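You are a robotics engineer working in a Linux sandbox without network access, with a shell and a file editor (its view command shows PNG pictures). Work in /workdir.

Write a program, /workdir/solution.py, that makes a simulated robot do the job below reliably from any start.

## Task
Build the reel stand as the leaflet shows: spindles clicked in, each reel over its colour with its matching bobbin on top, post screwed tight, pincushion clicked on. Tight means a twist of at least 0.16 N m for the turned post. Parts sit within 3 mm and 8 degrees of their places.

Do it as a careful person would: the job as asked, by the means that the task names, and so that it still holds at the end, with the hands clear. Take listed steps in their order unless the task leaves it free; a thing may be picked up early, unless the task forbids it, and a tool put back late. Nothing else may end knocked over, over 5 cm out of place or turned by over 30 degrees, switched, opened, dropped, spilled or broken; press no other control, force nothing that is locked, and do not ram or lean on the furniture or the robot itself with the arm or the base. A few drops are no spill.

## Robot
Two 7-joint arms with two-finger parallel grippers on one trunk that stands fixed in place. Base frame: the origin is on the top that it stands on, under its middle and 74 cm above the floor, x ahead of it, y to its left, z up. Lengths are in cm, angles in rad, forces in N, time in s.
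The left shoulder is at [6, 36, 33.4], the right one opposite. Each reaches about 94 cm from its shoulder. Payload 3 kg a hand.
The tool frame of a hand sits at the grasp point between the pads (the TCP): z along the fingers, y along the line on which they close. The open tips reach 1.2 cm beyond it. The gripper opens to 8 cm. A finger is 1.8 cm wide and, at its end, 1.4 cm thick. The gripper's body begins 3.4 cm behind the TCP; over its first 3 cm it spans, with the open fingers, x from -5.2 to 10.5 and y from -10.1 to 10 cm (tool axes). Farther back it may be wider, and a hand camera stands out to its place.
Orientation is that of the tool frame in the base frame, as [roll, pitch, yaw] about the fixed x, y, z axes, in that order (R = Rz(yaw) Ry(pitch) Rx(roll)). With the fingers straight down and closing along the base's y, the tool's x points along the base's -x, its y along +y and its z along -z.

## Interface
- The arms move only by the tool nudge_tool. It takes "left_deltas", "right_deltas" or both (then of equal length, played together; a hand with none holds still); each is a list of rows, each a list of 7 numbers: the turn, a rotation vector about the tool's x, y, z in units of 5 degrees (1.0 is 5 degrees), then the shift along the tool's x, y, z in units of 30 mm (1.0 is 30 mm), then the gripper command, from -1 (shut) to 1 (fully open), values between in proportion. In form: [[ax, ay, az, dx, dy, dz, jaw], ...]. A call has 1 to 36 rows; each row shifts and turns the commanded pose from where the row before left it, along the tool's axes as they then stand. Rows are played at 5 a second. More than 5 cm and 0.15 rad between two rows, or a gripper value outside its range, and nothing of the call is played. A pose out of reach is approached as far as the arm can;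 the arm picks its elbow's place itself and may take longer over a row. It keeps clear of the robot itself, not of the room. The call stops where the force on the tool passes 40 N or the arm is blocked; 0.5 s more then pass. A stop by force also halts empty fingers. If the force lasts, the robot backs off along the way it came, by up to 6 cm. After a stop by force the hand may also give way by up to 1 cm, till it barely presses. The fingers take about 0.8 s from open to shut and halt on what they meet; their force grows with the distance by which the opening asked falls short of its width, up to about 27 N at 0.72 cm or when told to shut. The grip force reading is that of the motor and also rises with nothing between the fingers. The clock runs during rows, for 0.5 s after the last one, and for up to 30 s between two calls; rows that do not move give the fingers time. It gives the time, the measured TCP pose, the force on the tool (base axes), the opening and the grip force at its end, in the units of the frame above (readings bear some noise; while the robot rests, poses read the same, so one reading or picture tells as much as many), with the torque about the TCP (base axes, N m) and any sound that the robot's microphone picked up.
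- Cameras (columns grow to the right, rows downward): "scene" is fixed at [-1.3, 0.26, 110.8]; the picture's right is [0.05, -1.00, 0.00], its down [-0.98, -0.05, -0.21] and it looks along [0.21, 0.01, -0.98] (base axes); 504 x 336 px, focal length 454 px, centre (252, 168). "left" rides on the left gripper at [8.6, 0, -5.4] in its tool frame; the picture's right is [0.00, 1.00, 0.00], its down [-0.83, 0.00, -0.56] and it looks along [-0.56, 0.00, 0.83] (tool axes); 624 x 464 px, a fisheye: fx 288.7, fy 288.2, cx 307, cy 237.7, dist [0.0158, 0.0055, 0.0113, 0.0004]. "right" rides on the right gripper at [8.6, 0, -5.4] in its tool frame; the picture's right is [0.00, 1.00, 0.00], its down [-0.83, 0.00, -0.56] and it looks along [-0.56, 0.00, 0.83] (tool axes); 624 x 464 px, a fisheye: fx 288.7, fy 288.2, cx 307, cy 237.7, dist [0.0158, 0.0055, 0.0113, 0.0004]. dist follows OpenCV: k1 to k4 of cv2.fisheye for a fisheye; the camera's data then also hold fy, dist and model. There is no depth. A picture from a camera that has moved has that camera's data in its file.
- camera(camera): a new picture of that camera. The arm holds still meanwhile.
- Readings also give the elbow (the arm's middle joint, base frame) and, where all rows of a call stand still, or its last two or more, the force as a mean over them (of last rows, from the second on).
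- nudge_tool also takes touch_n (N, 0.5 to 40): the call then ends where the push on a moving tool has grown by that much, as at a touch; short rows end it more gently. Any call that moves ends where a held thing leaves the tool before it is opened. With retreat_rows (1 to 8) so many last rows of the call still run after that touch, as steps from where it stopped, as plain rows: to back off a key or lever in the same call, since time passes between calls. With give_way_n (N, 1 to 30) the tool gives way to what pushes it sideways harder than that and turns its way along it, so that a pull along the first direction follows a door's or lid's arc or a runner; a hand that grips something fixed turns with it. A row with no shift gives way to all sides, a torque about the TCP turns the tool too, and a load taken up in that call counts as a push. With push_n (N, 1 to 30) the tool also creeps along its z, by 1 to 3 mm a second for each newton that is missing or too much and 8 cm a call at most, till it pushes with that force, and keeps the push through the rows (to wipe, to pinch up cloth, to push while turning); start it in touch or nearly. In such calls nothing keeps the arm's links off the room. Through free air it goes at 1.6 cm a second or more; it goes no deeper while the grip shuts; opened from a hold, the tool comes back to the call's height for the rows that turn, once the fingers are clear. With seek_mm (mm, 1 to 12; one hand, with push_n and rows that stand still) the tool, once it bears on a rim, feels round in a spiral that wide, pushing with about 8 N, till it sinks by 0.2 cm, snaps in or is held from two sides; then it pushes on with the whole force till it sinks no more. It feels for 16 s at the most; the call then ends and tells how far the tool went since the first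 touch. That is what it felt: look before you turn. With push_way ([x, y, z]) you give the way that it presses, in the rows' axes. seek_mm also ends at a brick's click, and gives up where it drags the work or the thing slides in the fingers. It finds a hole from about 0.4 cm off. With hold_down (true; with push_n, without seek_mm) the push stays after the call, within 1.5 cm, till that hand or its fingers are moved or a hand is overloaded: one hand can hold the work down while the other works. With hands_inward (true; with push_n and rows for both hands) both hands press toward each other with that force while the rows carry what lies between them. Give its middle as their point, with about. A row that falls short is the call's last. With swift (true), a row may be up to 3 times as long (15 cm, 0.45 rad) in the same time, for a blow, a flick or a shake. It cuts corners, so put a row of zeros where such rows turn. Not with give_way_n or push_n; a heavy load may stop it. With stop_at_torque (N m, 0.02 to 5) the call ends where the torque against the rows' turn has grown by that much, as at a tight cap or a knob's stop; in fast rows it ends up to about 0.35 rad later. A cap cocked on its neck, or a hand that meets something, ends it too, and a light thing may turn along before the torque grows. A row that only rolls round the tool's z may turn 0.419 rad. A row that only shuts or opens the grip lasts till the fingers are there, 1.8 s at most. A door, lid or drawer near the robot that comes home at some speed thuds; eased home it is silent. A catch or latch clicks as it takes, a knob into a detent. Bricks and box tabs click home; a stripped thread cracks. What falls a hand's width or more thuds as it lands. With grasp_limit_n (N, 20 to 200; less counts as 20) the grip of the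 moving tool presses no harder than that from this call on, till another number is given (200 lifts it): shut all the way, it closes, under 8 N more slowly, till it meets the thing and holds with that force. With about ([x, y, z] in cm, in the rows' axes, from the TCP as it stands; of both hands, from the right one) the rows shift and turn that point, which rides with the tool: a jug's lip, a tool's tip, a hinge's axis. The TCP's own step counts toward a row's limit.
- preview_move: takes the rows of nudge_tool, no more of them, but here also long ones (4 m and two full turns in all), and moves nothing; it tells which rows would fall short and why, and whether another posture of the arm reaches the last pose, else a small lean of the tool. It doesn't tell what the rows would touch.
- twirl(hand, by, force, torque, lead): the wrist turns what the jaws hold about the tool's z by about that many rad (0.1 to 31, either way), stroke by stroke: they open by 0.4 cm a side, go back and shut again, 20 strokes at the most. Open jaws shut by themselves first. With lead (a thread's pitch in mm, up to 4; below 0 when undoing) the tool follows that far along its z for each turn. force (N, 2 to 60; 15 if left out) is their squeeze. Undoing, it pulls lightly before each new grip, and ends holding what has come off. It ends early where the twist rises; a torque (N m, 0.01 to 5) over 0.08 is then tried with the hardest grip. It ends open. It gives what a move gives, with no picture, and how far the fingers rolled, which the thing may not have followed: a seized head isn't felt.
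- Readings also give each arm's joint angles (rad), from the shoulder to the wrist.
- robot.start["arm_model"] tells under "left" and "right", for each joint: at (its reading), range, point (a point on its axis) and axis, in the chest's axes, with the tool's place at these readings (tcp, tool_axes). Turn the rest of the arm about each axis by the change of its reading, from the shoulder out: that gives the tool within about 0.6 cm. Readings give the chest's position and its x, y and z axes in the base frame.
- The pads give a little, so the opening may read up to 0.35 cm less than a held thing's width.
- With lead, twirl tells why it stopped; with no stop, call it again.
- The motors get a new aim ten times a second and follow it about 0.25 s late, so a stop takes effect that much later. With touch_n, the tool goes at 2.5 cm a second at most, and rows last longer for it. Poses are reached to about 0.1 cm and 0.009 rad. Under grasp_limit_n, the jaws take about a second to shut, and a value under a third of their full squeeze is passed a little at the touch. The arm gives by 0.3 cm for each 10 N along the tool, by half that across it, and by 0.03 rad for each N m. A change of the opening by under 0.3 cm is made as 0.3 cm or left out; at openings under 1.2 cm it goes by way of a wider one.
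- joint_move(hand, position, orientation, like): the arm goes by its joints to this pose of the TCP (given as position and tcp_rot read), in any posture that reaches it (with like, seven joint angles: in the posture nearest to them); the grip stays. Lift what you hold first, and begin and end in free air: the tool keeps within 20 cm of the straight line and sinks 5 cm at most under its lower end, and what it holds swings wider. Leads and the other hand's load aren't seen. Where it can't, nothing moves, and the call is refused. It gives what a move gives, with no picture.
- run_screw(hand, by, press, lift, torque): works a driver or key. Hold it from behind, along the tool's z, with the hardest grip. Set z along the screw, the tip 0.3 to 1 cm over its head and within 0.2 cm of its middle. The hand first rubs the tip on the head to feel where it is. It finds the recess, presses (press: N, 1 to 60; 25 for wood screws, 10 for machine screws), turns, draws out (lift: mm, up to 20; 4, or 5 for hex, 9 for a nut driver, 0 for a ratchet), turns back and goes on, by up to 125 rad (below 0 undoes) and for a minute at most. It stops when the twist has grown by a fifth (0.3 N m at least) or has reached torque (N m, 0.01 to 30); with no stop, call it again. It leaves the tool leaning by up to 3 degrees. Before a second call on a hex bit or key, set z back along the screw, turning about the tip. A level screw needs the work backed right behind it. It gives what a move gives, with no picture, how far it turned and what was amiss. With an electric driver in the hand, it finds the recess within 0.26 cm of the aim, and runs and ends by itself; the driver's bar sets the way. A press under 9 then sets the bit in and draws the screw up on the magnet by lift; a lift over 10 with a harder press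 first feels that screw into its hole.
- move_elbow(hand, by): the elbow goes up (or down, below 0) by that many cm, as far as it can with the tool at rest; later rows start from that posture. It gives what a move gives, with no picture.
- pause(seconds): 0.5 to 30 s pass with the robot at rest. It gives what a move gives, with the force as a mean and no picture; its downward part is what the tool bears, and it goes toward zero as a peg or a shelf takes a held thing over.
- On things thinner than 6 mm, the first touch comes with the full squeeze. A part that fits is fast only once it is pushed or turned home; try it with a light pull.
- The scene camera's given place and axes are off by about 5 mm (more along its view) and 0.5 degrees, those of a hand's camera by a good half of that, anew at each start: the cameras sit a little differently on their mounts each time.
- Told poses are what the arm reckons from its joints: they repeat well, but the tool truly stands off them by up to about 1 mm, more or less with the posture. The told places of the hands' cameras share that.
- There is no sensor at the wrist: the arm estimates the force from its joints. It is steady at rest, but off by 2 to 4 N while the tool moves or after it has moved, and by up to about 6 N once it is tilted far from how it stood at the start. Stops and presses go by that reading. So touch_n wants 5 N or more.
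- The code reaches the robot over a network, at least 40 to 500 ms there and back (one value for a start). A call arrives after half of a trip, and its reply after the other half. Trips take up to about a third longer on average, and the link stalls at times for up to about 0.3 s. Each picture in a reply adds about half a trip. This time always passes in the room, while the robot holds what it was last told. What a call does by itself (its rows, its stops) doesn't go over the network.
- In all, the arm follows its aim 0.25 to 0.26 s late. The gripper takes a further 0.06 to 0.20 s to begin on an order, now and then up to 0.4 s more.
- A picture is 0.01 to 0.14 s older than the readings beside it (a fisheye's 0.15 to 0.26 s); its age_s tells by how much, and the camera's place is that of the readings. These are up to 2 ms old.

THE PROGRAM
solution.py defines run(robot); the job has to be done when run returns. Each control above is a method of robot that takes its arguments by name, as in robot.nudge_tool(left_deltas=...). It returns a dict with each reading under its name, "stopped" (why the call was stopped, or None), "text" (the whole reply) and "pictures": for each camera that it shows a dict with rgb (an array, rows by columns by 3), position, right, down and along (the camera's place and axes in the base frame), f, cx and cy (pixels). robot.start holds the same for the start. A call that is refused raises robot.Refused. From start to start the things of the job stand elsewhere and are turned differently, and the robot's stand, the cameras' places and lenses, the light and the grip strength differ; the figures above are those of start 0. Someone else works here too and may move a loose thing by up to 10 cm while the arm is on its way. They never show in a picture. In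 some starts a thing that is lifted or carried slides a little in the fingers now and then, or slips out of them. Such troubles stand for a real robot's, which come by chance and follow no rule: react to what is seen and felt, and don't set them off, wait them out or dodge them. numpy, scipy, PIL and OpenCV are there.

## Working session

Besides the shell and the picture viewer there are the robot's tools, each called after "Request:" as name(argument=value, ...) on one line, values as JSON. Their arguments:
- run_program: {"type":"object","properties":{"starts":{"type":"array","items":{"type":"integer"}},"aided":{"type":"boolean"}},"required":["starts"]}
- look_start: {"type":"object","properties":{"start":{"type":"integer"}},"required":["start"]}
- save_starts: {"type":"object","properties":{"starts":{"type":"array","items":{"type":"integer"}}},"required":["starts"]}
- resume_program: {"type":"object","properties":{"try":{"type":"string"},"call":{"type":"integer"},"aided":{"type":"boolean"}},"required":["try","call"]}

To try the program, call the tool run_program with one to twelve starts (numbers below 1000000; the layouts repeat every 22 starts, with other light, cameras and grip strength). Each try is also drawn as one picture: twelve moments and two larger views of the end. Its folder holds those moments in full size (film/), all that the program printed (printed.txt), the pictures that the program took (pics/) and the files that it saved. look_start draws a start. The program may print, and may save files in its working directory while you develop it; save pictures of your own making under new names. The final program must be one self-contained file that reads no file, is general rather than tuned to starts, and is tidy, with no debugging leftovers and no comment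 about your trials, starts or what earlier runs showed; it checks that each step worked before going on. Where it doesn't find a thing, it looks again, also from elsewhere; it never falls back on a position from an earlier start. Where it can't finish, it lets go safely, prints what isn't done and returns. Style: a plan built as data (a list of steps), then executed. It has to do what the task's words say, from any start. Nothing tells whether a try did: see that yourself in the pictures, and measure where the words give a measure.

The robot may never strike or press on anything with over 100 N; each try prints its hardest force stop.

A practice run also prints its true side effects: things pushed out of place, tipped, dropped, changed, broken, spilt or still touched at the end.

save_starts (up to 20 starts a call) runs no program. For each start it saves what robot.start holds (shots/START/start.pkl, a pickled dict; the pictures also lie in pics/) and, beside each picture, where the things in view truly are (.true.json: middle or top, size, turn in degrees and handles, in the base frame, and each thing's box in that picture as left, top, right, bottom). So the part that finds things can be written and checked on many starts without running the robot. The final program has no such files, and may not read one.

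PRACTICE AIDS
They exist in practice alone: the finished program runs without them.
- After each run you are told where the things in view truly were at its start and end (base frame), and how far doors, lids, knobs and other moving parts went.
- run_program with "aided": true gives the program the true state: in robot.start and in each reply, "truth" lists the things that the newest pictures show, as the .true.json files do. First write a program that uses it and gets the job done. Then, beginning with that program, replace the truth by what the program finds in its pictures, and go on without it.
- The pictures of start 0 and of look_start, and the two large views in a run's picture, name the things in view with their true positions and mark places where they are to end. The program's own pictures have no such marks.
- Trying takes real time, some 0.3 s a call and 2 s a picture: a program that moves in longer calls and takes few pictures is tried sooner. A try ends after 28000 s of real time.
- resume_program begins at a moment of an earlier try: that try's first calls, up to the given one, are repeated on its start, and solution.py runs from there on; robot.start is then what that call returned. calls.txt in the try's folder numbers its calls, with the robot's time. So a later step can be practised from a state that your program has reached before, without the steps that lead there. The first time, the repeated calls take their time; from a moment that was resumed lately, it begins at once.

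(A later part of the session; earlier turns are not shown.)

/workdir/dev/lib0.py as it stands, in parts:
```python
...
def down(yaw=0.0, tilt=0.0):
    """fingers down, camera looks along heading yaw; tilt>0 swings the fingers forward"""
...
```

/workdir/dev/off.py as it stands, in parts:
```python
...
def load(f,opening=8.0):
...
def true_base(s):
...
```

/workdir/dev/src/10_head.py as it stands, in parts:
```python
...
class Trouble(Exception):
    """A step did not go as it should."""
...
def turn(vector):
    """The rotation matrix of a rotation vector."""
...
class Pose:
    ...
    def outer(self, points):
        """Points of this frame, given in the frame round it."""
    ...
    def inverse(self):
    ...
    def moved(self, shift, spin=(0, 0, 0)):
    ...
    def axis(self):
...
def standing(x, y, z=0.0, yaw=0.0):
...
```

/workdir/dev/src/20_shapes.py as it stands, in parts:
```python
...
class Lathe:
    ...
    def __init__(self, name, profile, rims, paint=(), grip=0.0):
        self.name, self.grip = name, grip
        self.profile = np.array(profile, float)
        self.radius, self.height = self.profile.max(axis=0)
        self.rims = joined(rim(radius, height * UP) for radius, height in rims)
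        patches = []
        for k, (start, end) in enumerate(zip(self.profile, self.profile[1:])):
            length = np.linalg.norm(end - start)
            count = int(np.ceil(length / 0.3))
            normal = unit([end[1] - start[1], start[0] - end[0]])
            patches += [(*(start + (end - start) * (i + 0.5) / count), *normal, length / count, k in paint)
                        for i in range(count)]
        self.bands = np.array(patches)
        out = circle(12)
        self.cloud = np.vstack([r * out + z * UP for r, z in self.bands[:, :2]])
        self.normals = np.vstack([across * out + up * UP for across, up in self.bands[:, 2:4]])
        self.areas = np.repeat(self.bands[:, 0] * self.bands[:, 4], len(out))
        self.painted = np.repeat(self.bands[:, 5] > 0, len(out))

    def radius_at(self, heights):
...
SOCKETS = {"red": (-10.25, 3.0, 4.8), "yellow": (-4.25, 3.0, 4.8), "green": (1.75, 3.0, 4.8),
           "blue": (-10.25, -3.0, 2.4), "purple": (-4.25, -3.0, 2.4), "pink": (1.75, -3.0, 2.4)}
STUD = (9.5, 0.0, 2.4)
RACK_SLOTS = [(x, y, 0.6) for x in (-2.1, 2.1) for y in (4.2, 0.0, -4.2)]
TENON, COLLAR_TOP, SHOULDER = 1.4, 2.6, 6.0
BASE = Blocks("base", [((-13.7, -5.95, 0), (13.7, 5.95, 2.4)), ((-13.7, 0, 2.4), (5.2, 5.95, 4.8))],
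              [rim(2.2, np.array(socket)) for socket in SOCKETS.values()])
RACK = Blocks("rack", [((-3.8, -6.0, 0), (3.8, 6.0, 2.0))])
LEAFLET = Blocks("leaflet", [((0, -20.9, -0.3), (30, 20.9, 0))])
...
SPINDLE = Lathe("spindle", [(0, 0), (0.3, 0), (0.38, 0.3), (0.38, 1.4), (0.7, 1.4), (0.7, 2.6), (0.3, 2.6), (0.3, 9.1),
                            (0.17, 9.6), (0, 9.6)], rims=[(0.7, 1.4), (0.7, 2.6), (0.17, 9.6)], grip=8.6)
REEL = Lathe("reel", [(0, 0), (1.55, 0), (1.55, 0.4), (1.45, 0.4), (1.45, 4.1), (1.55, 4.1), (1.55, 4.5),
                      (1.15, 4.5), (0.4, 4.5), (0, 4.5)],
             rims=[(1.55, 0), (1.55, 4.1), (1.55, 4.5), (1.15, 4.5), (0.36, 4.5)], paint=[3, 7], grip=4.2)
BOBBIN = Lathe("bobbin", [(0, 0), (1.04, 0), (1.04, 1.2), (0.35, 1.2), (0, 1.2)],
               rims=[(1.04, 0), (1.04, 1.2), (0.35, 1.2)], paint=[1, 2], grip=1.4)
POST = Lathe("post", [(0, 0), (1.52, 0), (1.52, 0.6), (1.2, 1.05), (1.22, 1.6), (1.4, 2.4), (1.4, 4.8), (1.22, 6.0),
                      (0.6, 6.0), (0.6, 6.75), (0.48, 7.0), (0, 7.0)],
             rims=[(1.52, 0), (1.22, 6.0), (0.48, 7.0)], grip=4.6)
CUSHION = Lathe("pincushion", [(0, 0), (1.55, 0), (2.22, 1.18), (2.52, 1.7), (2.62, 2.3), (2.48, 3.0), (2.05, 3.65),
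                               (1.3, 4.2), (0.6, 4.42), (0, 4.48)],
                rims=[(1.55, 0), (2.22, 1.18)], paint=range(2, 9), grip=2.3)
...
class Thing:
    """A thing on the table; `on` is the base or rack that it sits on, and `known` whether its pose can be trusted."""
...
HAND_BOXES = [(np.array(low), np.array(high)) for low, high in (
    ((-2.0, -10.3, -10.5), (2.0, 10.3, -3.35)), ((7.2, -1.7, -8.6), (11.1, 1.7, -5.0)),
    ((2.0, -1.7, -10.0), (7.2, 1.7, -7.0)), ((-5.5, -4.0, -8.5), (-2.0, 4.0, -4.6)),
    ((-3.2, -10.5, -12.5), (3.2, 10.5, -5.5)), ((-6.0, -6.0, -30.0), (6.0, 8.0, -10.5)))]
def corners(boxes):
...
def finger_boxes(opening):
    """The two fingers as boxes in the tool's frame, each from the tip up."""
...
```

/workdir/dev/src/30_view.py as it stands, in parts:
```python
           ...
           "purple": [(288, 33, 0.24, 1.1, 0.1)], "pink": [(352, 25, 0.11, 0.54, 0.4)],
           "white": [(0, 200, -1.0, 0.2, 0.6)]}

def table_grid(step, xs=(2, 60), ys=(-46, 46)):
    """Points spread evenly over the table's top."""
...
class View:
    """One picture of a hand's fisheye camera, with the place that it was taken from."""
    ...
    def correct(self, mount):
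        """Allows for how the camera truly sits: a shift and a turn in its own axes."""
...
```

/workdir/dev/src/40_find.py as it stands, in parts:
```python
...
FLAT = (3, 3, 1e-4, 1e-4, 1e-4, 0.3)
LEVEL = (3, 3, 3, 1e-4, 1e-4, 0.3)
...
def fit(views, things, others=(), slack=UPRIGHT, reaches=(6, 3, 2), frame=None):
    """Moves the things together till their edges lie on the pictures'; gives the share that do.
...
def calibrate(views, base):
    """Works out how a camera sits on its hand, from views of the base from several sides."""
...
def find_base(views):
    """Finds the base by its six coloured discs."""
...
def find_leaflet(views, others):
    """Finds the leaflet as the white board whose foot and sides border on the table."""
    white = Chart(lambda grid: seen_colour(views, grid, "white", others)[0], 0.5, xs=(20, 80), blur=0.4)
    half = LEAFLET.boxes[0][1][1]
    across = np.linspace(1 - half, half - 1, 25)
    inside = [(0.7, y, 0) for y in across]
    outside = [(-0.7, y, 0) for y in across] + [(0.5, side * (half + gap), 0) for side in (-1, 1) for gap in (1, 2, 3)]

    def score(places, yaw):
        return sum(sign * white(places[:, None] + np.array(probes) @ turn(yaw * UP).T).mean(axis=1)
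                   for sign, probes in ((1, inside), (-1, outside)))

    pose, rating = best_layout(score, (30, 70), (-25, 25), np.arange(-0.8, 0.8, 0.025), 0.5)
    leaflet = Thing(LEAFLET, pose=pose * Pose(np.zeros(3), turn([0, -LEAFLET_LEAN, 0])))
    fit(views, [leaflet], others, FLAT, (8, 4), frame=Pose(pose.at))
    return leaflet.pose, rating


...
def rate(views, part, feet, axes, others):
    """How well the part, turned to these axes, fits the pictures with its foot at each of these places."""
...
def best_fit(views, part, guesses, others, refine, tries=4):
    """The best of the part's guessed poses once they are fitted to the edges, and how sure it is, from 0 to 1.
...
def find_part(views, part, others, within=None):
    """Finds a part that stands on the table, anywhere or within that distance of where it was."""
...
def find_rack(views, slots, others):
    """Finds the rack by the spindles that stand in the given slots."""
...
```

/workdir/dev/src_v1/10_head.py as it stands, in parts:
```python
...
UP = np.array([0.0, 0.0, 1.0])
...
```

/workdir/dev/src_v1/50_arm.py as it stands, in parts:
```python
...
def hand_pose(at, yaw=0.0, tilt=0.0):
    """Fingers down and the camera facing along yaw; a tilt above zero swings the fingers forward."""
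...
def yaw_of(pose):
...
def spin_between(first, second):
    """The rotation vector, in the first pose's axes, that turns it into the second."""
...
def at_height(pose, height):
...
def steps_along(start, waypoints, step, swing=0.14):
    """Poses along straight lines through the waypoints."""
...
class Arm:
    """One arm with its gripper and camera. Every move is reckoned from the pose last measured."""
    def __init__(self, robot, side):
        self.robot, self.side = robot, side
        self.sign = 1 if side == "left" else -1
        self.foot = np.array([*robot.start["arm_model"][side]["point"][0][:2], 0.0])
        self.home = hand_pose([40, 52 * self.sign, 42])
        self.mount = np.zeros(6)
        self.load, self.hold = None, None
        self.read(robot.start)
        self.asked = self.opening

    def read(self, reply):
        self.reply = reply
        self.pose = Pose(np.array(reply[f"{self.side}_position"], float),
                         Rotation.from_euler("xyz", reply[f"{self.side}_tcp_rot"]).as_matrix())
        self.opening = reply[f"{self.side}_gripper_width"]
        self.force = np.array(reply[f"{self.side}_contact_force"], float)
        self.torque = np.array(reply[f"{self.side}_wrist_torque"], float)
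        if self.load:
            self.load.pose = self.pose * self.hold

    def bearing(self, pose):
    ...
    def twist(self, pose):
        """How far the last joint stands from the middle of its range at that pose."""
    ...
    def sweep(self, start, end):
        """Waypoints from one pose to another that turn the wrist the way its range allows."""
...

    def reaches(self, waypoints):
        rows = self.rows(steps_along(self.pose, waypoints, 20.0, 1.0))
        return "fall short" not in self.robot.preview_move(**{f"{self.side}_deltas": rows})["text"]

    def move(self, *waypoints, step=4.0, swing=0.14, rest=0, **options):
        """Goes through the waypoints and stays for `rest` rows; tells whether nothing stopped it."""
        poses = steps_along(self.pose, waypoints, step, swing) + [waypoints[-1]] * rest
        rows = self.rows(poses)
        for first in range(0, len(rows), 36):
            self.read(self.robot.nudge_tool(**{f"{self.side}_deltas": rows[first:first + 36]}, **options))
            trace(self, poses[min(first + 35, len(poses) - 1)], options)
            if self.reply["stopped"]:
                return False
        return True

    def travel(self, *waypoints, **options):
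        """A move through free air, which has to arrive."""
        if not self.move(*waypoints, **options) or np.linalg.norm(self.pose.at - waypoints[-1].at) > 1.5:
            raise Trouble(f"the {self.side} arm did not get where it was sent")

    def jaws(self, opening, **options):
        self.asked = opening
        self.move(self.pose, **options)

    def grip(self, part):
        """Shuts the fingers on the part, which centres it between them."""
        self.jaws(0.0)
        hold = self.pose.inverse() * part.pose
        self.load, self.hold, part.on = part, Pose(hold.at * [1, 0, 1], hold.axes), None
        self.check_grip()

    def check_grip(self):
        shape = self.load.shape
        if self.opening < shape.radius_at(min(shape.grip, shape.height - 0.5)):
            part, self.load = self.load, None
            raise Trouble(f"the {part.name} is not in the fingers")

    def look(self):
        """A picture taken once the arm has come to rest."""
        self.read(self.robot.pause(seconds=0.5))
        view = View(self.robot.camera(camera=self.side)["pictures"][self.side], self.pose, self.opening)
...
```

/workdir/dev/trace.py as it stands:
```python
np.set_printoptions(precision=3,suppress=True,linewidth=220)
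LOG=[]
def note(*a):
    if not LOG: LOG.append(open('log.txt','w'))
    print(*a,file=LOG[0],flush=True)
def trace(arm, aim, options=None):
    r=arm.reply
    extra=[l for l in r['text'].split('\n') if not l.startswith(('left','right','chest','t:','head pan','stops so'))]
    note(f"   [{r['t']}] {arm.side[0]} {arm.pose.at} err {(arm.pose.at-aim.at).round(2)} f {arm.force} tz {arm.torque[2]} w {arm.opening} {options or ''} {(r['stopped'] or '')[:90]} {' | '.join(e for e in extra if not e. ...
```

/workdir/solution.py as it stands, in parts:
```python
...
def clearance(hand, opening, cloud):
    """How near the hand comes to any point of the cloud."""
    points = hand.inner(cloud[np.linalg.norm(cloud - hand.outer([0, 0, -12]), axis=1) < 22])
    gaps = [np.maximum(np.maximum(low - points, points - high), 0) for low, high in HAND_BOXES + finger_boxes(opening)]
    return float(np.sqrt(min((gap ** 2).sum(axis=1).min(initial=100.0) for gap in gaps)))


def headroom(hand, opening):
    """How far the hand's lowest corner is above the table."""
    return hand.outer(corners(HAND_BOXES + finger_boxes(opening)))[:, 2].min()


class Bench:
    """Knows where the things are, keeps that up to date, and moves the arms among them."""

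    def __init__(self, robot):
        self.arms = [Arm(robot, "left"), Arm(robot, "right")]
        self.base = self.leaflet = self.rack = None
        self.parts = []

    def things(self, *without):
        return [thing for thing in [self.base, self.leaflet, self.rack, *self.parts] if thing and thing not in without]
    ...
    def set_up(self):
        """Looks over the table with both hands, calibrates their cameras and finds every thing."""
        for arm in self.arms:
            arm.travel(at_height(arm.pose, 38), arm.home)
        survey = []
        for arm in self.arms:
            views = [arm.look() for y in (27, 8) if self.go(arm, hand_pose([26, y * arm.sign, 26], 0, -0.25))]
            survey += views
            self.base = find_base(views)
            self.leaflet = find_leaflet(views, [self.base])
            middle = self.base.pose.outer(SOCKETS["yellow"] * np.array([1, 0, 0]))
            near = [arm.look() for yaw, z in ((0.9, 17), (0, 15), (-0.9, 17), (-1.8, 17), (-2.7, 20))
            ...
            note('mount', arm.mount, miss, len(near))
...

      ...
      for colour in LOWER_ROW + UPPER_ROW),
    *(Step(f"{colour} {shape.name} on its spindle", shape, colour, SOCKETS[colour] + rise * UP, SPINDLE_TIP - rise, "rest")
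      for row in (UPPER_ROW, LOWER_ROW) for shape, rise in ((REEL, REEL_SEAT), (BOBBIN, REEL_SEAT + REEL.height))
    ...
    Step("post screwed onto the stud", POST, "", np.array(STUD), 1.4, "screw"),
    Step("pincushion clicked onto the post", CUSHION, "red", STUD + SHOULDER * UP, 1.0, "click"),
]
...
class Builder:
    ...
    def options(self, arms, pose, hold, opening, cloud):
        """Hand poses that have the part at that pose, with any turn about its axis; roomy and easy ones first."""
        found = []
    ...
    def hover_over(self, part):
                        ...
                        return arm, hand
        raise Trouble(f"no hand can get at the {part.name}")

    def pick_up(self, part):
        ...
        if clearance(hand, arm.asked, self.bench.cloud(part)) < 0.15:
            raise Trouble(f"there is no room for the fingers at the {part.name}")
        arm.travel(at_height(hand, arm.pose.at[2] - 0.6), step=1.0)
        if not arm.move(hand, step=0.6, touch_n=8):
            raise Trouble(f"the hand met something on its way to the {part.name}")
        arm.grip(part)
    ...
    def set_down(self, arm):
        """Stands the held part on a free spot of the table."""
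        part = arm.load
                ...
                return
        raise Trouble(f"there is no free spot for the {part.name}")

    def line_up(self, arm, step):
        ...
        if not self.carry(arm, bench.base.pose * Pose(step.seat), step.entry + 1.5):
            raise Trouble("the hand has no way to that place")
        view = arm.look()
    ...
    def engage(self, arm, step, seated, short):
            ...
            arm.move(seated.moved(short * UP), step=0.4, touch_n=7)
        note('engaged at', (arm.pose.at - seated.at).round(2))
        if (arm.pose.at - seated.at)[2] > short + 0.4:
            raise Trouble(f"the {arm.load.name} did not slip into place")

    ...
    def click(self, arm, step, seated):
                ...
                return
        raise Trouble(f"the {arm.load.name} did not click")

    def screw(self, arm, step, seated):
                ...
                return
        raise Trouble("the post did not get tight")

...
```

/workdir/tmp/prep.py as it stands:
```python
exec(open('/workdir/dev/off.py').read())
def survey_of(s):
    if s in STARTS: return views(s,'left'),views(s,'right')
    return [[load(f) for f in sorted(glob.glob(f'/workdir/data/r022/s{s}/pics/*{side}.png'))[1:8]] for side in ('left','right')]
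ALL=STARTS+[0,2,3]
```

View /workdir/tmp/a.png

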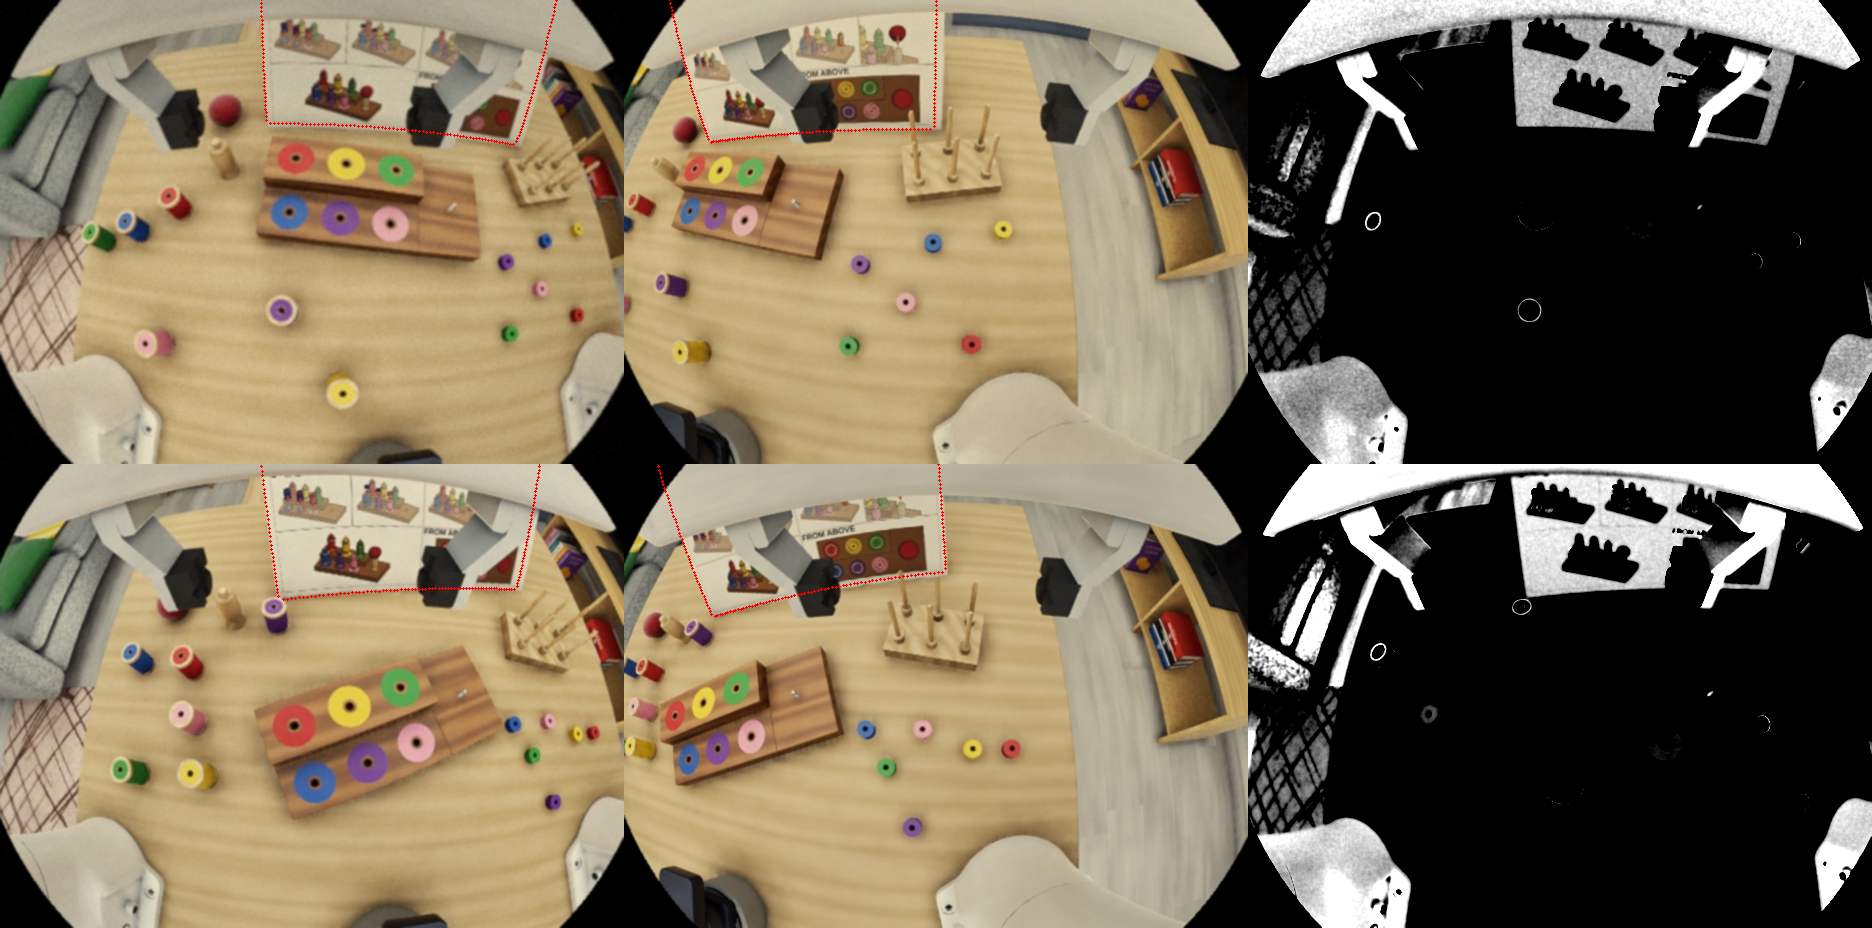

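```bash
cd /workdir && python3 - <<'EOF'
def sub(f,a,b,count=1):
    s=open(f).read(); assert a in s,(f,a); open(f,'w').write(s.replace(a,b,count))
sub('dev/src/30_view.py','"white": [(0, 200, -1.0, 0.2, 0.6)]','"white": [(0, 200, -1.0, 0.27, 0.6)]')
sub('dev/src/40_find.py','    return leaflet.pose, rating\n','    return leaflet.pose, np.sqrt(max(rating, 0))\n')
f='dev/src/50_arm.py'
s=open(f).read()
i=s.index('    def reaches(')
s=s[:i]+'''    def reaches(self, waypoints):
        for coarse in itertools.count(1):
            poses = steps_along(self.pose, waypoints, 4.0 * coarse, 0.14 * coarse)
            if len(poses) <= 36:
                return "fall short" not in self.robot.preview_move(**{f"{self.side}_deltas": self.rows(poses)})["text"]

    def move(self, *waypoints, step=4.0, swing=0.14, **options):
        """Goes through the waypoints; tells whether it got to the last one with nothing stopping it."""
        poses = steps_along(self.pose, waypoints, step, swing)
        rows = self.rows(poses)
        for first in range(0, len(rows), 36):
            self.read(self.robot.nudge_tool(**{f"{self.side}_deltas": rows[first:first + 36]}, **options))
            trace(self, poses[min(first + 35, len(poses) - 1)], options)
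            if self.reply["stopped"]:
                break
        arrived = not self.reply["stopped"] and np.linalg.norm(self.pose.at - waypoints[-1].at) < 1.0
        if self.load:
            self.check_grip()
        return arrived

    def travel(self, *waypoints, **options):
        """A move through free air, which has to arrive."""
        if not self.move(*waypoints, **options):
            raise Trouble(f"the {self.side} arm did not get where it was sent")

    def jaws(self, opening):
        self.asked = opening
        self.move(self.pose)

    def grip(self, part):
        """Shuts the fingers on the part, which centres it between them."""
        self.jaws(0.0)
        hold = self.pose.inverse() * part.pose
        middle = hold.outer([0, 0, part.shape.grip])
        self.load, self.hold, part.on = part, Pose(hold.at - middle * [0, 1, 0], hold.axes), None
        self.check_grip()

    def check_grip(self):
        if self.opening < 0.5 * self.load.shape.width:
            part, self.load = self.load, None
            part.known = False
            raise Trouble(f"the {part.name} is not in the fingers")

    def look(self):
        """A picture taken once the arm has come to rest."""
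        self.read(self.robot.pause(seconds=0.5))
        if self.load:
            self.check_grip()
        view = View(self.robot.camera(camera=self.side)["pictures"][self.side], self.pose, self.opening)
        view.correct(self.mount)
        return view


'''
s=s.replace("        self.load, self.hold = None, None\n","        self.load, self.hold, self.heard = None, None, \"\"\n")
s=s.replace('''        self.force = np.array(reply[f"{self.side}_contact_force"], float)
''','''        self.force = np.array(reply[f"{self.side}_contact_force"], float)
        self.heard += str(reply.get("heard", ""))
''')
open(f,'w').write(s)
sub('dev/src/20_shapes.py','''        self.radius, self.height = self.profile.max(axis=0)
''','''        self.radius, self.height = self.profile.max(axis=0)
        self.width = 2 * self.radius_at(min(grip, self.height - 0.5))
''')
EOF
cat > dev/src/60_bench.py <<'EOF'
# ---------------------------------------------------------------- the table and what is on it

SKYLINE = 14.5
SURE = 0.52
# Rounds of places to look from, as the left hand's x, y, z and yaw; the right hand takes their mirror images.
LOOKOUTS = [[(26, 27, 26, 0.0), (26, 8, 26, 0.0)],
            [(36, 30, 27, -1.2), (32, -14, 27, -1.6)],
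            [(38, 22, 29, -2.6), (24, -4, 22, -2.9)]]


def clearance(hand, opening, cloud):
    """How near the hand comes to any point of the cloud."""
    points = hand.inner(cloud[np.linalg.norm(cloud - hand.outer([0, 0, -12]), axis=1) < 22])
    gaps = [np.maximum(np.maximum(low - points, points - high), 0) for low, high in HAND_BOXES + finger_boxes(opening)]
    return float(np.sqrt(min((gap ** 2).sum(axis=1).min(initial=100.0) for gap in gaps)))


def headroom(hand, opening):
    """How far the hand's lowest corner is above the table."""
    return hand.outer(corners(HAND_BOXES + finger_boxes(opening)))[:, 2].min()


class Bench:
    """Knows where the things are, keeps that up to date, and moves the arms among them."""

    def __init__(self, robot):
        self.arms = [Arm(robot, "left"), Arm(robot, "right")]
        self.base, self.leaflet, self.rack = Thing(BASE), Thing(LEAFLET), Thing(RACK)
        self.parts = [Thing(CUSHION, "red"), *(Thing(shape, colour) for shape in (REEL, BOBBIN) for colour in SOCKETS),
                      *(Thing(SPINDLE, pose=standing(*slot), on=self.rack) for slot in RACK_SLOTS), Thing(POST)]

    def things(self, *without):
        return [thing for thing in [self.base, self.leaflet, self.rack, *self.parts]
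                if (thing.on or thing).known and thing not in without]

    def loose(self):
        """The parts that lie on the bare table."""
        return [part for part in self.parts if not part.on and all(arm.load is not part for arm in self.arms)]

    def cloud(self, *without):
        return np.vstack([thing.pose.outer(thing.shape.cloud) for thing in self.things(*without)] + [np.zeros((0, 3))])

    def group(self, thing):
        """A thing with the parts that sit on it."""
        return [thing] + [part for part in self.parts if part.on is thing]

    def put(self, thing, pose):
        """Notes where a thing is, together with what sits on it."""
        change = pose * thing.pose.inverse()
        for member in self.group(thing):
            member.pose = change * member.pose
        thing.known = True

    def route(self, arm, goal, beyond=()):
        """Waypoints up and across to above the goal, if these, the goal and the poses beyond are within reach."""
        hanging = arm.pose.at[2] - arm.load.pose.outer(arm.load.shape.cloud)[:, 2].min() if arm.load else 1.2
        cloud = self.cloud(arm.load)
        for rise, via in itertools.product((0, 7), ([], [(30, 0)], [(38, 24 * arm.sign)])):
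            height = SKYLINE + hanging + rise
            start, end = (at_height(pose, max(height, pose.at[2])) for pose in (arm.pose, goal))
            stops = [start] + [Pose(np.array([x, y, pose.at[2]]), pose.axes) for x, y in via for pose in (start, end)]
            path = [start] + [pose for pair in zip(stops, stops[1:] + [end]) for pose in arm.sweep(*pair)]
            if (min(clearance(pose, arm.asked, cloud) for pose in steps_along(start, path[1:], 4.0, 0.4)) > 1.0
                    and arm.reaches(path + [goal, *beyond])):
                return path
        return None

    def park(self, arm):
        if np.linalg.norm(arm.pose.at - arm.home.at) > 3:
            arm.travel(*(self.route(arm, arm.home) or [at_height(arm.pose, 38), arm.home]))

    def go(self, arm, goal, beyond=()):
        """Takes the hand to the goal, or above it if it is low, with the other arm out of the way; tells if it could."""
        for other in self.arms:
            if other is not arm:
                self.park(other)
        path = self.route(arm, goal, beyond)
        return bool(path) and arm.move(*path)

    def survey(self, lookouts, arms):
        return [arm.look() for arm in arms for x, y, z, yaw in lookouts
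                if self.go(arm, hand_pose([x, y * arm.sign, z], yaw * arm.sign, -0.25))]

    def find(self, thing, views, within=None):
        """Looks for a thing in these views and notes its pose; tells whether it was found."""
        others = self.things(*self.group(thing))
        if thing is self.base:
            pose, sureness = find_base(views)
        elif thing is self.leaflet:
            pose, sureness = find_leaflet(views, others)
        elif thing is self.rack:
            pose, sureness = find_rack(views, [thing.pose.inner(part.pose.at) for part in self.group(thing)[1:]], others)
        else:
            pose, sureness = find_part(views, thing, others, within)
        note('find', thing.name, len(views), within, pose.at.round(2), (pose.at - thing.pose.at).round(2), round(sureness, 2))
        if sureness > SURE:
            self.put(thing, pose)
        return sureness > SURE

    def search(self, thing, views, arms=None):
        """Looks for a thing in these views, and adds new ones from more and more sides till it is found."""
        if views and self.find(thing, views):
            return
        for lookouts in LOOKOUTS[bool(views):]:
            new = self.survey(lookouts, arms or self.arms)
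            views += new
            if new and (self.find(thing, views) or self.find(thing, new)):
                return
        raise Trouble(f"the {thing.name} is nowhere to be seen")

    def set_up(self):
        """Looks over the table with both hands, calibrates their cameras and finds every thing."""
        for arm in self.arms:
            arm.travel(at_height(arm.pose, 38), arm.home)
        views = []
        for arm in self.arms:
            own = []
            for thing in (self.base, self.leaflet):
                self.search(thing, own, [arm])
            middle = self.base.pose.outer(SOCKETS["yellow"] * np.array([1, 0, 0]))
            near = [arm.look() for yaw, z in ((0.9, 17), (0, 16), (-0.9, 17), (-1.8, 17), (-2.7, 20))
                    if self.go(arm, hand_pose(middle + z * UP, yaw * arm.sign))]
            arm.mount, miss = calibrate(own + near, self.base)
            note('mount', arm.mount, miss, len(near))
            views += own
        for thing in [self.base, self.leaflet, *self.loose()[:-1], self.rack, self.parts[-1]]:
            self.search(thing, views)

    def confirm(self, thing, view):
        """Corrects a thing's pose from a close view; tells whether it is about where it was."""
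        if thing in self.parts:
            return self.find(thing, [view], 2.0)
        group = self.group(thing)
        copies = [replace(member) for member in group]
        quality = fit([view], copies, self.things(*group), LEVEL if thing is self.base else FLAT)
        note('refit', thing.name, (copies[0].pose.at - thing.pose.at).round(2), round(quality, 2))
        if quality > SURE:
            self.put(thing, copies[0].pose)
        return quality > SURE

    def check(self, thing, view):
        """Makes sure that the thing which the hand is aimed at has stayed where it was."""
        before = thing.pose
        if not self.confirm(thing, view):
            thing.known = self.find(thing, [view], 12.0)
            raise Trouble(f"the {thing.name} is not where it was")
        if np.linalg.norm(thing.pose.at - before.at) > 1.0:
            raise Trouble(f"the {thing.name} has shifted")

    def refresh(self, view, aim):
        """Follows up the loose parts near the hand that the view doesn't show where they were."""
        for part in self.loose():
            if part is not aim and np.linalg.norm((part.pose.at - view.tool.at)[:2]) < 20:
                if rate([view], part, part.pose.at[None], part.pose.axes, self.things(part))[0] < 0.3:
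                    self.find(part, [view], 11.0)

    def approach(self, arm, hover, hand, aim, beyond=()):
        """Brings the hand down to `hover` on its way to `hand`, having looked from above; tells if it could."""
        if not self.go(arm, hover, [hand, *beyond]):
            return False
        view = arm.look()
        if aim:
            self.check(aim, view)
        self.refresh(view, aim)
        if min(clearance(pose, arm.asked, self.cloud(arm.load)) for pose in steps_along(arm.pose, [hover], 1.5)) < 0.15:
            raise Trouble("something has come into the hand's way")
        return arm.move(hover, touch_n=12)

    def free_spots(self, part):
        """Places on the table, well apart, with room round them for both a hand and the part; the best come first."""
        spots = table_grid(2.0, (14, 46), (-34, 35))
        room = cKDTree(self.cloud(part)[:, :2]).query(spots[:, :2])[0]
        inner = np.min([np.linalg.norm(spots - arm.foot, axis=1) for arm in self.arms], axis=0)
        merit = np.minimum(room, 7.0) - 0.06 * np.linalg.norm(spots - part.pose.at * [1, 1, 0], axis=1)
        good = (room > part.shape.radius + 2.0) & (inner > 21) & (np.linalg.norm(spots, axis=1) > 18)
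        chosen = []
        for spot in spots[good][np.argsort(-merit[good])]:
            if all(np.linalg.norm(spot - other) > 4 for other in chosen):
                chosen.append(spot)
        return chosen


EOF
cat > dev/src/70_job.py <<'EOF'
# ---------------------------------------------------------------- the job

@dataclass(frozen=True, eq=False)
class Step:
    """What is done with one part: where its foot ends on the base, and how far above that it meets its mate."""
    label: str
    action: str
    shape: Lathe
    colour: str
    seat: np.ndarray
    entry: float = 0.0


UPPER_ROW, LOWER_ROW = ("green", "yellow", "red"), ("pink", "purple", "blue")
REEL_SEAT, SPINDLE_TIP, THREAD = COLLAR_TOP - TENON, SPINDLE.height - TENON, 0.35
PLAN = [
    *(Step(f"spindle clicked into the {colour} socket", "click", SPINDLE, "", SOCKETS[colour] - TENON * UP, TENON)
      for colour in LOWER_ROW + UPPER_ROW),
    *(Step(f"{colour} {shape.name} on its spindle", "rest", shape, colour, SOCKETS[colour] + rise * UP, SPINDLE_TIP - rise)
      for row in (UPPER_ROW, LOWER_ROW) for shape, rise in ((REEL, REEL_SEAT), (BOBBIN, REEL_SEAT + REEL.height))
      for colour in row),
    Step("post set on the stud", "rest", POST, "", STUD + THREAD * UP, 1.05),
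    Step("post screwed tight", "screw", POST, "", np.array(STUD)),
    Step("pincushion clicked onto the post", "click", CUSHION, "red", STUD + SHOULDER * UP, 1.0),
]
TRIES = 8

# Ways to take a standing part, plainest first: the hand's lean, and how far the part stands ahead of
# and beside the TCP. The leaning ones reach parts that stand close to an arm's foot.
TAKES = [(0, 0, 0), (0.3, 0, 0), (0.45, 0.3, 0), (0.55, 0.6, 0), (-0.4, 0, 0), (-0.7, 0, 0),
         (0.55, 0.6, 2.2), (0.55, 0.6, -2.2)]
# Where a part is tried, along the tool's x and y, when it keeps landing on the rim of its mate.
PROBES = [(0, 0), (0, 0), (0.15, 0), (-0.15, 0), (0, 0.13), (0, -0.13), (0.3, 0), (-0.3, 0)]


class Builder:
    def __init__(self, robot):
        self.bench = Bench(robot)

    def options(self, arm, pose, hold, opening, cloud):
        """Hand poses that have the part at that pose, with any turn about its axis; roomy and easy ones first."""
        found = []
        for spin in np.arange(0, 2 * np.pi, np.pi / 24):
            hand = pose * Pose(np.zeros(3), turn(spin * UP)) * hold.inverse()
            strain = arm.strain(hand)
            if strain < 1.05 and headroom(hand, opening) > 0.1:
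                room = min(clearance(hand.moved(lift * UP), opening, cloud) for lift in (0, 2))
                if room > 0.3:
                    found.append((min(room, 1.2) - 0.6 * strain - 0.05 * abs(arm.twist(hand)), hand))
        return [hand for _, hand in sorted(found, key=lambda option: -option[0])]

    def hover_over(self, part):
        """Brings an open hand over the part; gives the arm and its pose for the grip, in the part's frame."""
        bench, shape = self.bench, part.shape
        for lean, ahead, beside in TAKES:
            height = max(shape.grip - (0.7 if lean and shape is REEL else 0), 1.35 + 0.6 * abs(lean))
            hold = hand_pose([-ahead, -beside, height], 0, lean).inverse()
            opening = min(shape.width + 1.7 + 2 * abs(beside), 8.0)
            for arm in sorted(bench.arms, key=lambda arm: arm.sign * part.pose.at[1]):
                for hand in self.options(arm, part.pose, hold, opening, bench.cloud(part))[:5]:
                    arm.asked, take = opening, part.pose.inverse() * hand
                    if bench.approach(arm, at_height(hand, part.top + 2.6), hand, part.on or part,
                                      [at_height(hand, SKYLINE + height + 0.3)]):
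                        note('take', part.name, arm.side, (lean, ahead, beside), round(yaw_of(hand), 2), 'room', round(clearance(hand, opening, bench.cloud(part)), 2), 'strain', round(arm.strain(hand), 2))
                        return arm, take
        raise Trouble(f"no hand can get at the {part.name}")

    def pick_up(self, part):
        bench = self.bench
        arm, take = self.hover_over(part)
        view = arm.look()
        bench.check(part.on or part, view)
        bench.refresh(view, part)
        hand = part.pose * take
        if clearance(hand, arm.asked, bench.cloud(part)) < 0.15:
            raise Trouble(f"there is no room for the fingers at the {part.name}")
        arm.travel(at_height(hand, arm.pose.at[2] - 0.6), step=1.0)
        if not arm.move(hand, step=0.6, touch_n=8):
            raise Trouble(f"the hand met something on its way to the {part.name}")
        arm.grip(part)
        arm.travel(arm.pose.moved(2.5 * UP), step=0.8)
        return arm

    def carry(self, arm, pose, above, aim=None):
        """Brings the held part to that height above the pose; tells whether there was a way."""
        bench, opening = self.bench, arm.load.shape.width + 1.1
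        mates = [part for part in bench.parts if np.linalg.norm((part.pose.at - pose.at)[:2]) < 1]
        return any(bench.approach(arm, hand.moved(above * UP), hand, aim)
                   for hand in self.options(arm, pose, arm.hold, opening, bench.cloud(arm.load, *mates))[:6])

    def check_hold(self, arm, view):
        """Finds how the part sits between the fingers, in case it has slid."""
        part = arm.load
        frame = Pose(arm.pose.at, arm.pose.axes)

        def refine(thing):
            return fit([view], [thing], [], (0.3, 0.2, 0.3, 0.01, 0.05, 1e-4), frame=frame)

        seen = replace(part)
        quality = refine(seen)
        note('held', arm.hold.at, (frame.inverse() * seen.pose).at - arm.hold.at, (frame.inverse() * seen.pose).axis, round(quality, 2))
        if quality < 0.75:
            shifts = np.array([(x, 0, z) for x in np.arange(-1.2, 1.3, 0.1) for z in np.arange(-1.5, 1.6, 0.1)])
            swung = [frame * Pose(np.zeros(3), turn([0, pitch, 0])) * arm.hold for pitch in np.arange(-0.5, 0.51, 0.04)]
            guesses = [(pose.axes, pose.at + shifts @ frame.axes.T) for pose in swung]
            pose, _ = best_fit([view], part, guesses, [], refine, 8)
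            seen = max(seen, replace(part, pose=pose), key=refine)
            quality = refine(seen)
            note('SLID', (frame.inverse() * seen.pose).at - arm.hold.at, (frame.inverse() * seen.pose).axis, round(quality, 2))
        if quality > SURE:
            part.pose, arm.hold = seen.pose, frame.inverse() * seen.pose

    def seating(self, arm, foot):
        """The hand's pose nearest to its present one at which the held part stands upright with its foot there."""
        part = arm.load.pose
        return Pose(foot, turn(np.cross(part.axis, UP)) @ part.axes) * arm.hold.inverse()

    def insert(self, arm, carrier, seat, entry, short):
        """Slips the held part into or over its mate on the base or the rack, till it is `short` above its seat."""
        if not self.carry(arm, carrier.pose * Pose(seat), entry + 1.5, carrier):
            raise Trouble("the hand has no way to that place")
        for probe in PROBES:
            view = arm.look()
            self.bench.check(carrier, view)
            self.check_hold(arm, view)
            seated = self.seating(arm, carrier.pose.outer(seat) + arm.pose.axes[:, :2] @ probe * [1, 1, 0])
            arm.heard = ""
            if (arm.move(seated.moved((entry + 0.9) * UP), seated.moved((entry + 0.3) * UP), step=0.5, touch_n=8)
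                    and arm.move(seated.moved((entry - 0.5) * UP), step=0.15, touch_n=7)):
                arm.move(seated.moved(short * UP), step=0.4, touch_n=7)
            note('engaged at', (arm.pose.at - seated.at).round(2), probe)
            if (arm.pose.at - seated.at)[2] < short + 0.4:
                return
            arm.travel(at_height(arm.pose, seated.at[2] + entry + 1.3), step=0.6)
        raise Trouble(f"the {arm.load.name} did not slip into place")

    def let_go(self, arm):
        part, arm.load = arm.load, None
        arm.jaws(min(arm.opening + 1.2, 8.0))
        arm.travel(at_height(arm.pose, max(part.top + 3.0, arm.pose.at[2] + 3.0)), step=1.2)

    def set_down(self, arm):
        """Stands the held part on a free spot of the table."""
        part = arm.load
        spot = next((spot for spot in self.bench.free_spots(part) if self.carry(arm, Pose(spot), 1.8)), None)
        if spot is None:
            raise Trouble(f"there is no free spot for the {part.name}")
        self.check_hold(arm, arm.look())
        hand = self.seating(arm, spot)
        if arm.move(hand.moved(0.6 * UP), step=0.5, touch_n=8):
            arm.move(hand, step=0.15, touch_n=6)
        self.let_go(arm)
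        part.pose = Pose(spot)

    def fetch(self, step):
        """Gives an arm that holds the step's part with the fingers straight down."""
        bench = self.bench
        spare = [part for part in bench.parts
                 if part.shape is step.shape and part.colour == step.colour and part.on is not bench.base]
        part = min(spare, key=lambda part: bool(part.on))
        for thing in (bench.base, part.on or part):
            if not thing.known:
                bench.search(thing, [])
        for _ in range(3):
            arm = next((arm for arm in bench.arms if arm.load), None) or self.pick_up(part)
            if arm.hold.axis[2] < -0.98:
                return arm
            self.set_down(arm)
        raise Trouble(f"the {part.name} can't be taken upright")

    def verify(self, arm, part, step):
        """Makes sure from a picture, or from one of two more, that the part sits at the step's place."""
        bench = self.bench
        part.pose, part.on = bench.base.pose * Pose(step.seat), bench.base
        for swing in (0, 0.7, -0.7):
            if swing and not bench.go(arm, hand_pose(part.middle, yaw_of(arm.pose) + swing).moved(12 * UP)):
                continue
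            view = arm.look()
            bench.confirm(bench.base, view)
            seen = replace(part)
            quality = fit([view], [seen], bench.things(part), (0.1, 0.1, 3, 1e-4, 1e-4, 1e-4))
            note('DONE', step.label, (seen.pose.at - part.pose.at).round(2), round(quality, 2))
            if quality > 0.45 and np.linalg.norm(seen.pose.at - part.pose.at) < 0.28:
                return True
        return False

    def leave(self, arm, step):
        """Lets go of the part at its place and checks that it stays there."""
        part = arm.load
        self.let_go(arm)
        if not self.verify(arm, part, step):
            part.on, part.known = None, False
            raise Trouble(f"the {part.name} is not at its place")

    def rest(self, step):
        arm = self.fetch(step)
        self.insert(arm, self.bench.base, step.seat, step.entry, 0.1)
        self.leave(arm, step)

    def click(self, step):
        """Presses the part home, a little harder each time, till it is heard to snap in."""
        arm = self.fetch(step)
        self.insert(arm, self.bench.base, step.seat, step.entry, 0.4)
        for _ in range(24):
            if "snap" in arm.heard:
                return self.leave(arm, step)
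            if arm.force[2] < 36:
                arm.move(arm.pose.moved(-0.12 * UP))
        raise Trouble(f"the {arm.load.name} did not click")

    def strokes(self, post, opening):
        """For each arm, the widest turn about the post that keeps clear of the rest; the wider comes first."""
        cloud, found = self.bench.cloud(post), []
        at = self.bench.base.pose.outer(STUD + 5.5 * UP)
        for arm in self.bench.arms:
            neutral = arm.bearing(Pose(at)) - arm.sign * np.pi / 4
            hands = [hand_pose(at, neutral + twist) for twist in np.arange(2.7, -2.7, -0.05)]
            runs = [list(run) for free, run in itertools.groupby(
                hands, lambda hand: arm.strain(hand) < 1.0 and clearance(hand, opening, cloud) > 0.6) if free]
            if runs:
                run = max(runs, key=len)
                spare = max(len(run) - 37, 0) // 2
                found.append((len(run), arm, run[spare], run[-1 - spare]))
        return [stroke[1:] for stroke in sorted(found, key=lambda stroke: -stroke[0]) if stroke[0] > 16]

    def screw(self, step):
        """Turns the post stroke by stroke, till it has twice stood against the twist."""
        bench, opening = self.bench, POST.width + 1.2
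        post = next(part for part in bench.parts if part.shape is POST)
        if not bench.base.known:
            bench.search(bench.base, [])
        for arm, first, last in self.strokes(post, opening):
            arm.asked, planned = opening, bench.base.pose
            if bench.approach(arm, at_height(first, post.top + 2.6), first, bench.base, arm.sweep(first, last)):
                break
        else:
            raise Trouble("no hand has room to turn the post")
        bench.check(bench.base, arm.look())
        first, last = (bench.base.pose * planned.inverse() * hand for hand in (first, last))
        note('stroke', arm.side, yaw_of(first), yaw_of(last))
        arm.travel(at_height(first, arm.pose.at[2] - 0.6), first, step=0.6, touch_n=8)
        stops = 0
        for _ in range(int(40 / np.linalg.norm(spin_between(first, last)))):
            arm.jaws(0.0)
            gripped = arm.opening > 0.8 * POST.width
            if gripped:
                arm.move(last, swing=0.055, stop_at_torque=0.22 + 0.05 * stops)
                stops = stops + 1 if "torque" in str(arm.reply["stopped"]) else 0
            arm.jaws(opening)
            if stops == 2 or not gripped:
                break
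            arm.travel(first)
        arm.travel(at_height(arm.pose, post.top + 3.0), step=1.2)
        if not self.verify(arm, post, step) or stops < 2:
            raise Trouble("the post did not get tight")

    def do(self, step):
        for _ in range(TRIES):
            try:
                return getattr(self, step.action)(step)
            except Trouble as trouble:
                print(f"{step.label}: {trouble}")
                note('TROUBLE', step.label, trouble)
        raise Trouble("giving up")


def run(robot):
    builder = Builder(robot)
    try:
        builder.bench.set_up()
        for step in PLAN:
            builder.do(step)
    except Trouble as trouble:
        print(trouble)
        [arm.look() for arm in builder.bench.arms]
        return
    for arm in builder.bench.arms:
        builder.bench.park(arm)
EOF
grep -n '' runs/022_start0/calls.txt | awk '$2>=620 && $2<=632' | head -20
```

```text
497:497 622.1 s nudge_tool
498:498 622.1 s preview_move
499:499 627.7 s nudge_tool
500:500 628.8 s pause
501:501 628.9 s camera
502:502 629.9 s nudge_tool
```

```bash
cd /workdir && grep mount data/r022/s*/log.txt; grep -A1 -B1 '"rack\|holder' -r shots/0/pics/*.true.json | head -5; cat > dev/resume.py <<'EOF'


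def resume(robot, done, mounts, rack=None):
    """dev: state after `done` steps of PLAN"""
    builder = Builder(robot); bench = builder.bench
    for arm, m in zip(bench.arms, mounts): arm.mount = np.array(m)
    for arm in bench.arms: arm.travel(at_height(arm.pose, 38), arm.home)
    views = []
    bench.search(bench.base, views); bench.search(bench.leaflet, views)
    if rack is not None: bench.put(bench.rack, standing(*rack))
    for step in PLAN[:done]:
        part = next(p for p in bench.parts if p.shape is step.shape and p.colour == step.colour and (p.on is not bench.base or step.action == 'screw'))
        part.pose, part.on = bench.base.pose * Pose(step.seat), bench.base
    for part in bench.loose(): bench.search(part, views)
    return builder


def finish(builder, done):
    try:
        for step in PLAN[done:]:
            builder.do(step)
    except Trouble as trouble:
        print(trouble)
        [arm.look() for arm in builder.bench.arms]
        return
    for arm in builder.bench.arms:
        builder.bench.park(arm)
EOF
cat > dev/exp.sh <<'EOF'
#!/bin/sh
cd /workdir; cat dev/src/[1-9]*.py dev/trace.py dev/resume.py - > solution.py; python3 -c "import ast;ast.parse(open('solution.py').read())"
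EOF
python3 - <<'EOF'
exec(open('/workdir/tmp/prep.py').read())
L,R=survey_of(0); V=L[:2]+R[:2]
p,q=find_rack(V,RACK_SLOTS,[Thing(BASE,pose=true_base(0))]); print(p.at,np.arctan2(p.axes[1,0],p.axes[0,0]),q)
EOF
```

```text
data/r022/s0/log.txt:mount [-0.101 -0.204  0.038 -0.003 -0.     0.003] 0.16905784694205842 5
data/r022/s0/log.txt:mount [ 0.159 -0.171  0.022 -0.004 -0.002  0.002] 0.15564007008941866 5
data/r022/s1/log.txt:mount [ 0.09   0.027 -0.051 -0.001  0.003 -0.004] 0.1757573157320526 5
data/r022/s1/log.txt:mount [ 0.012 -0.028 -0.405 -0.006  0.003  0.003] 0.17235126146055668 5
data/r022/s2/log.txt:mount [ 0.188  0.18   0.161  0.     0.002 -0.002] 0.16740559811443137 5
data/r022/s2/log.txt:mount [ 0.237  0.113  0.274 -0.005 -0.002 -0.002] 0.18450660618115242 5
data/r022/s3/log.txt:mount [-0.148 -0.065  0.225 -0.     0.007  0.004] 0.1915282320504805 5
data/r022/s3/log.txt:mount [-0.128  0.063 -0.299 -0.001  0.001  0.003] 0.1835335089815931 5
[ 39.747 -26.681  -0.   ] -2.8384087706613346 0.8049779534339905
```

```bash
cd /workdir && dev/exp.sh <<'EOF'


def run(robot):
    b = resume(robot, 18, [[-0.101,-0.204,0.038,-0.003,0,0.003],[0.159,-0.171,0.022,-0.004,-0.002,0.002]], (39.75,-26.68,0,-2.838))
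    finish(b, 18)
EOF
```

```text
(no output)
```

Request:
resume_program(try="022_start0", call=495, aided=true)

```text
start 0: the program ran to its end; ended at 971 s after 186 calls; force stops 0; side effects: none; picture: runs/025_start0/film.png
truly, at the start (base frame, cm): stepped base middle [26.5, -1.9, 2.4], turned -114.0 degrees; red reel middle [40.7, 17.8, 2.3], turned -166.0 degrees; red bobbin middle [13.9, -24.8, 0.6], turned -168.0 degrees; yellow reel middle [17.5, 18.3, 2.3], turned 157.0 degrees; yellow bobbin middle [18.3, -20.3, 0.6], turned -160.0 degrees; green reel middle [20.8, 35.1, 2.3], turned 166.0 degrees; green bobbin middle [26.2, -19.7, 0.6], turned 176.0 degrees; blue reel middle [20.6, 24.7, 2.3], turned -166.0 degrees; blue bobbin middle [28.7, -27.2, 0.6], turned 178.0 degrees; purple reel middle [30.9, 17.6, 2.3], turned 175.0 degrees; purple bobbin middle [24.3, -24.4, 0.6], turned 160.0 degrees; pink reel middle [27.4, 25.0, 2.3], turned 155.0 degrees; pink bobbin middle [42.9, -8.8, 0.6], turned 161.0 degrees; spindle middle [36.3, -23.2, 5.4], turned -163.0 degrees; spindle middle [37.5, -27.2, 5.4], turned -163.0 degrees; spindle middle [38.8, -31.3, 5.4], turned -163.0 degrees
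truly, at the end (base frame, cm): stepped base middle [26.5, -2.0, 2.4], turned -114.0 degrees; red reel middle [33.3, 6.1, 8.3], turned -168.0 degrees; red bobbin middle [33.3, 6.1, 11.1], turned 145.0 degrees; yellow reel middle [30.9, 0.6, 8.3], turned 141.0 degrees; yellow bobbin middle [30.9, 0.7, 11.1], turned -139.0 degrees; green reel middle [28.5, -4.7, 8.3], turned 75.0 degrees; green bobbin middle [28.5, -4.8, 11.1], turned -179.0 degrees; blue reel middle [27.9, 8.6, 5.9], turned -160.0 degrees; blue bobbin middle [27.9, 8.6, 8.7], turned -148.0 degrees; purple reel middle [25.5, 3.1, 5.9], turned -73.0 degrees; purple bobbin middle [25.5, 3.1, 8.7], turned 128.0 degrees; pink reel middle [23.1, -2.3, 5.9], turned -146.0 degrees; pink bobbin middle [23.0, -2.3, 8.7], turned 33.0 degrees; spindle middle [23.0, -2.4, 5.8], turned -164.0 degrees; spindle middle [25.4, 3.1, 5.8], turned -158.0 degrees; spindle middle [27.9, 8.6, 5.8], turned -148.0 degrees
```

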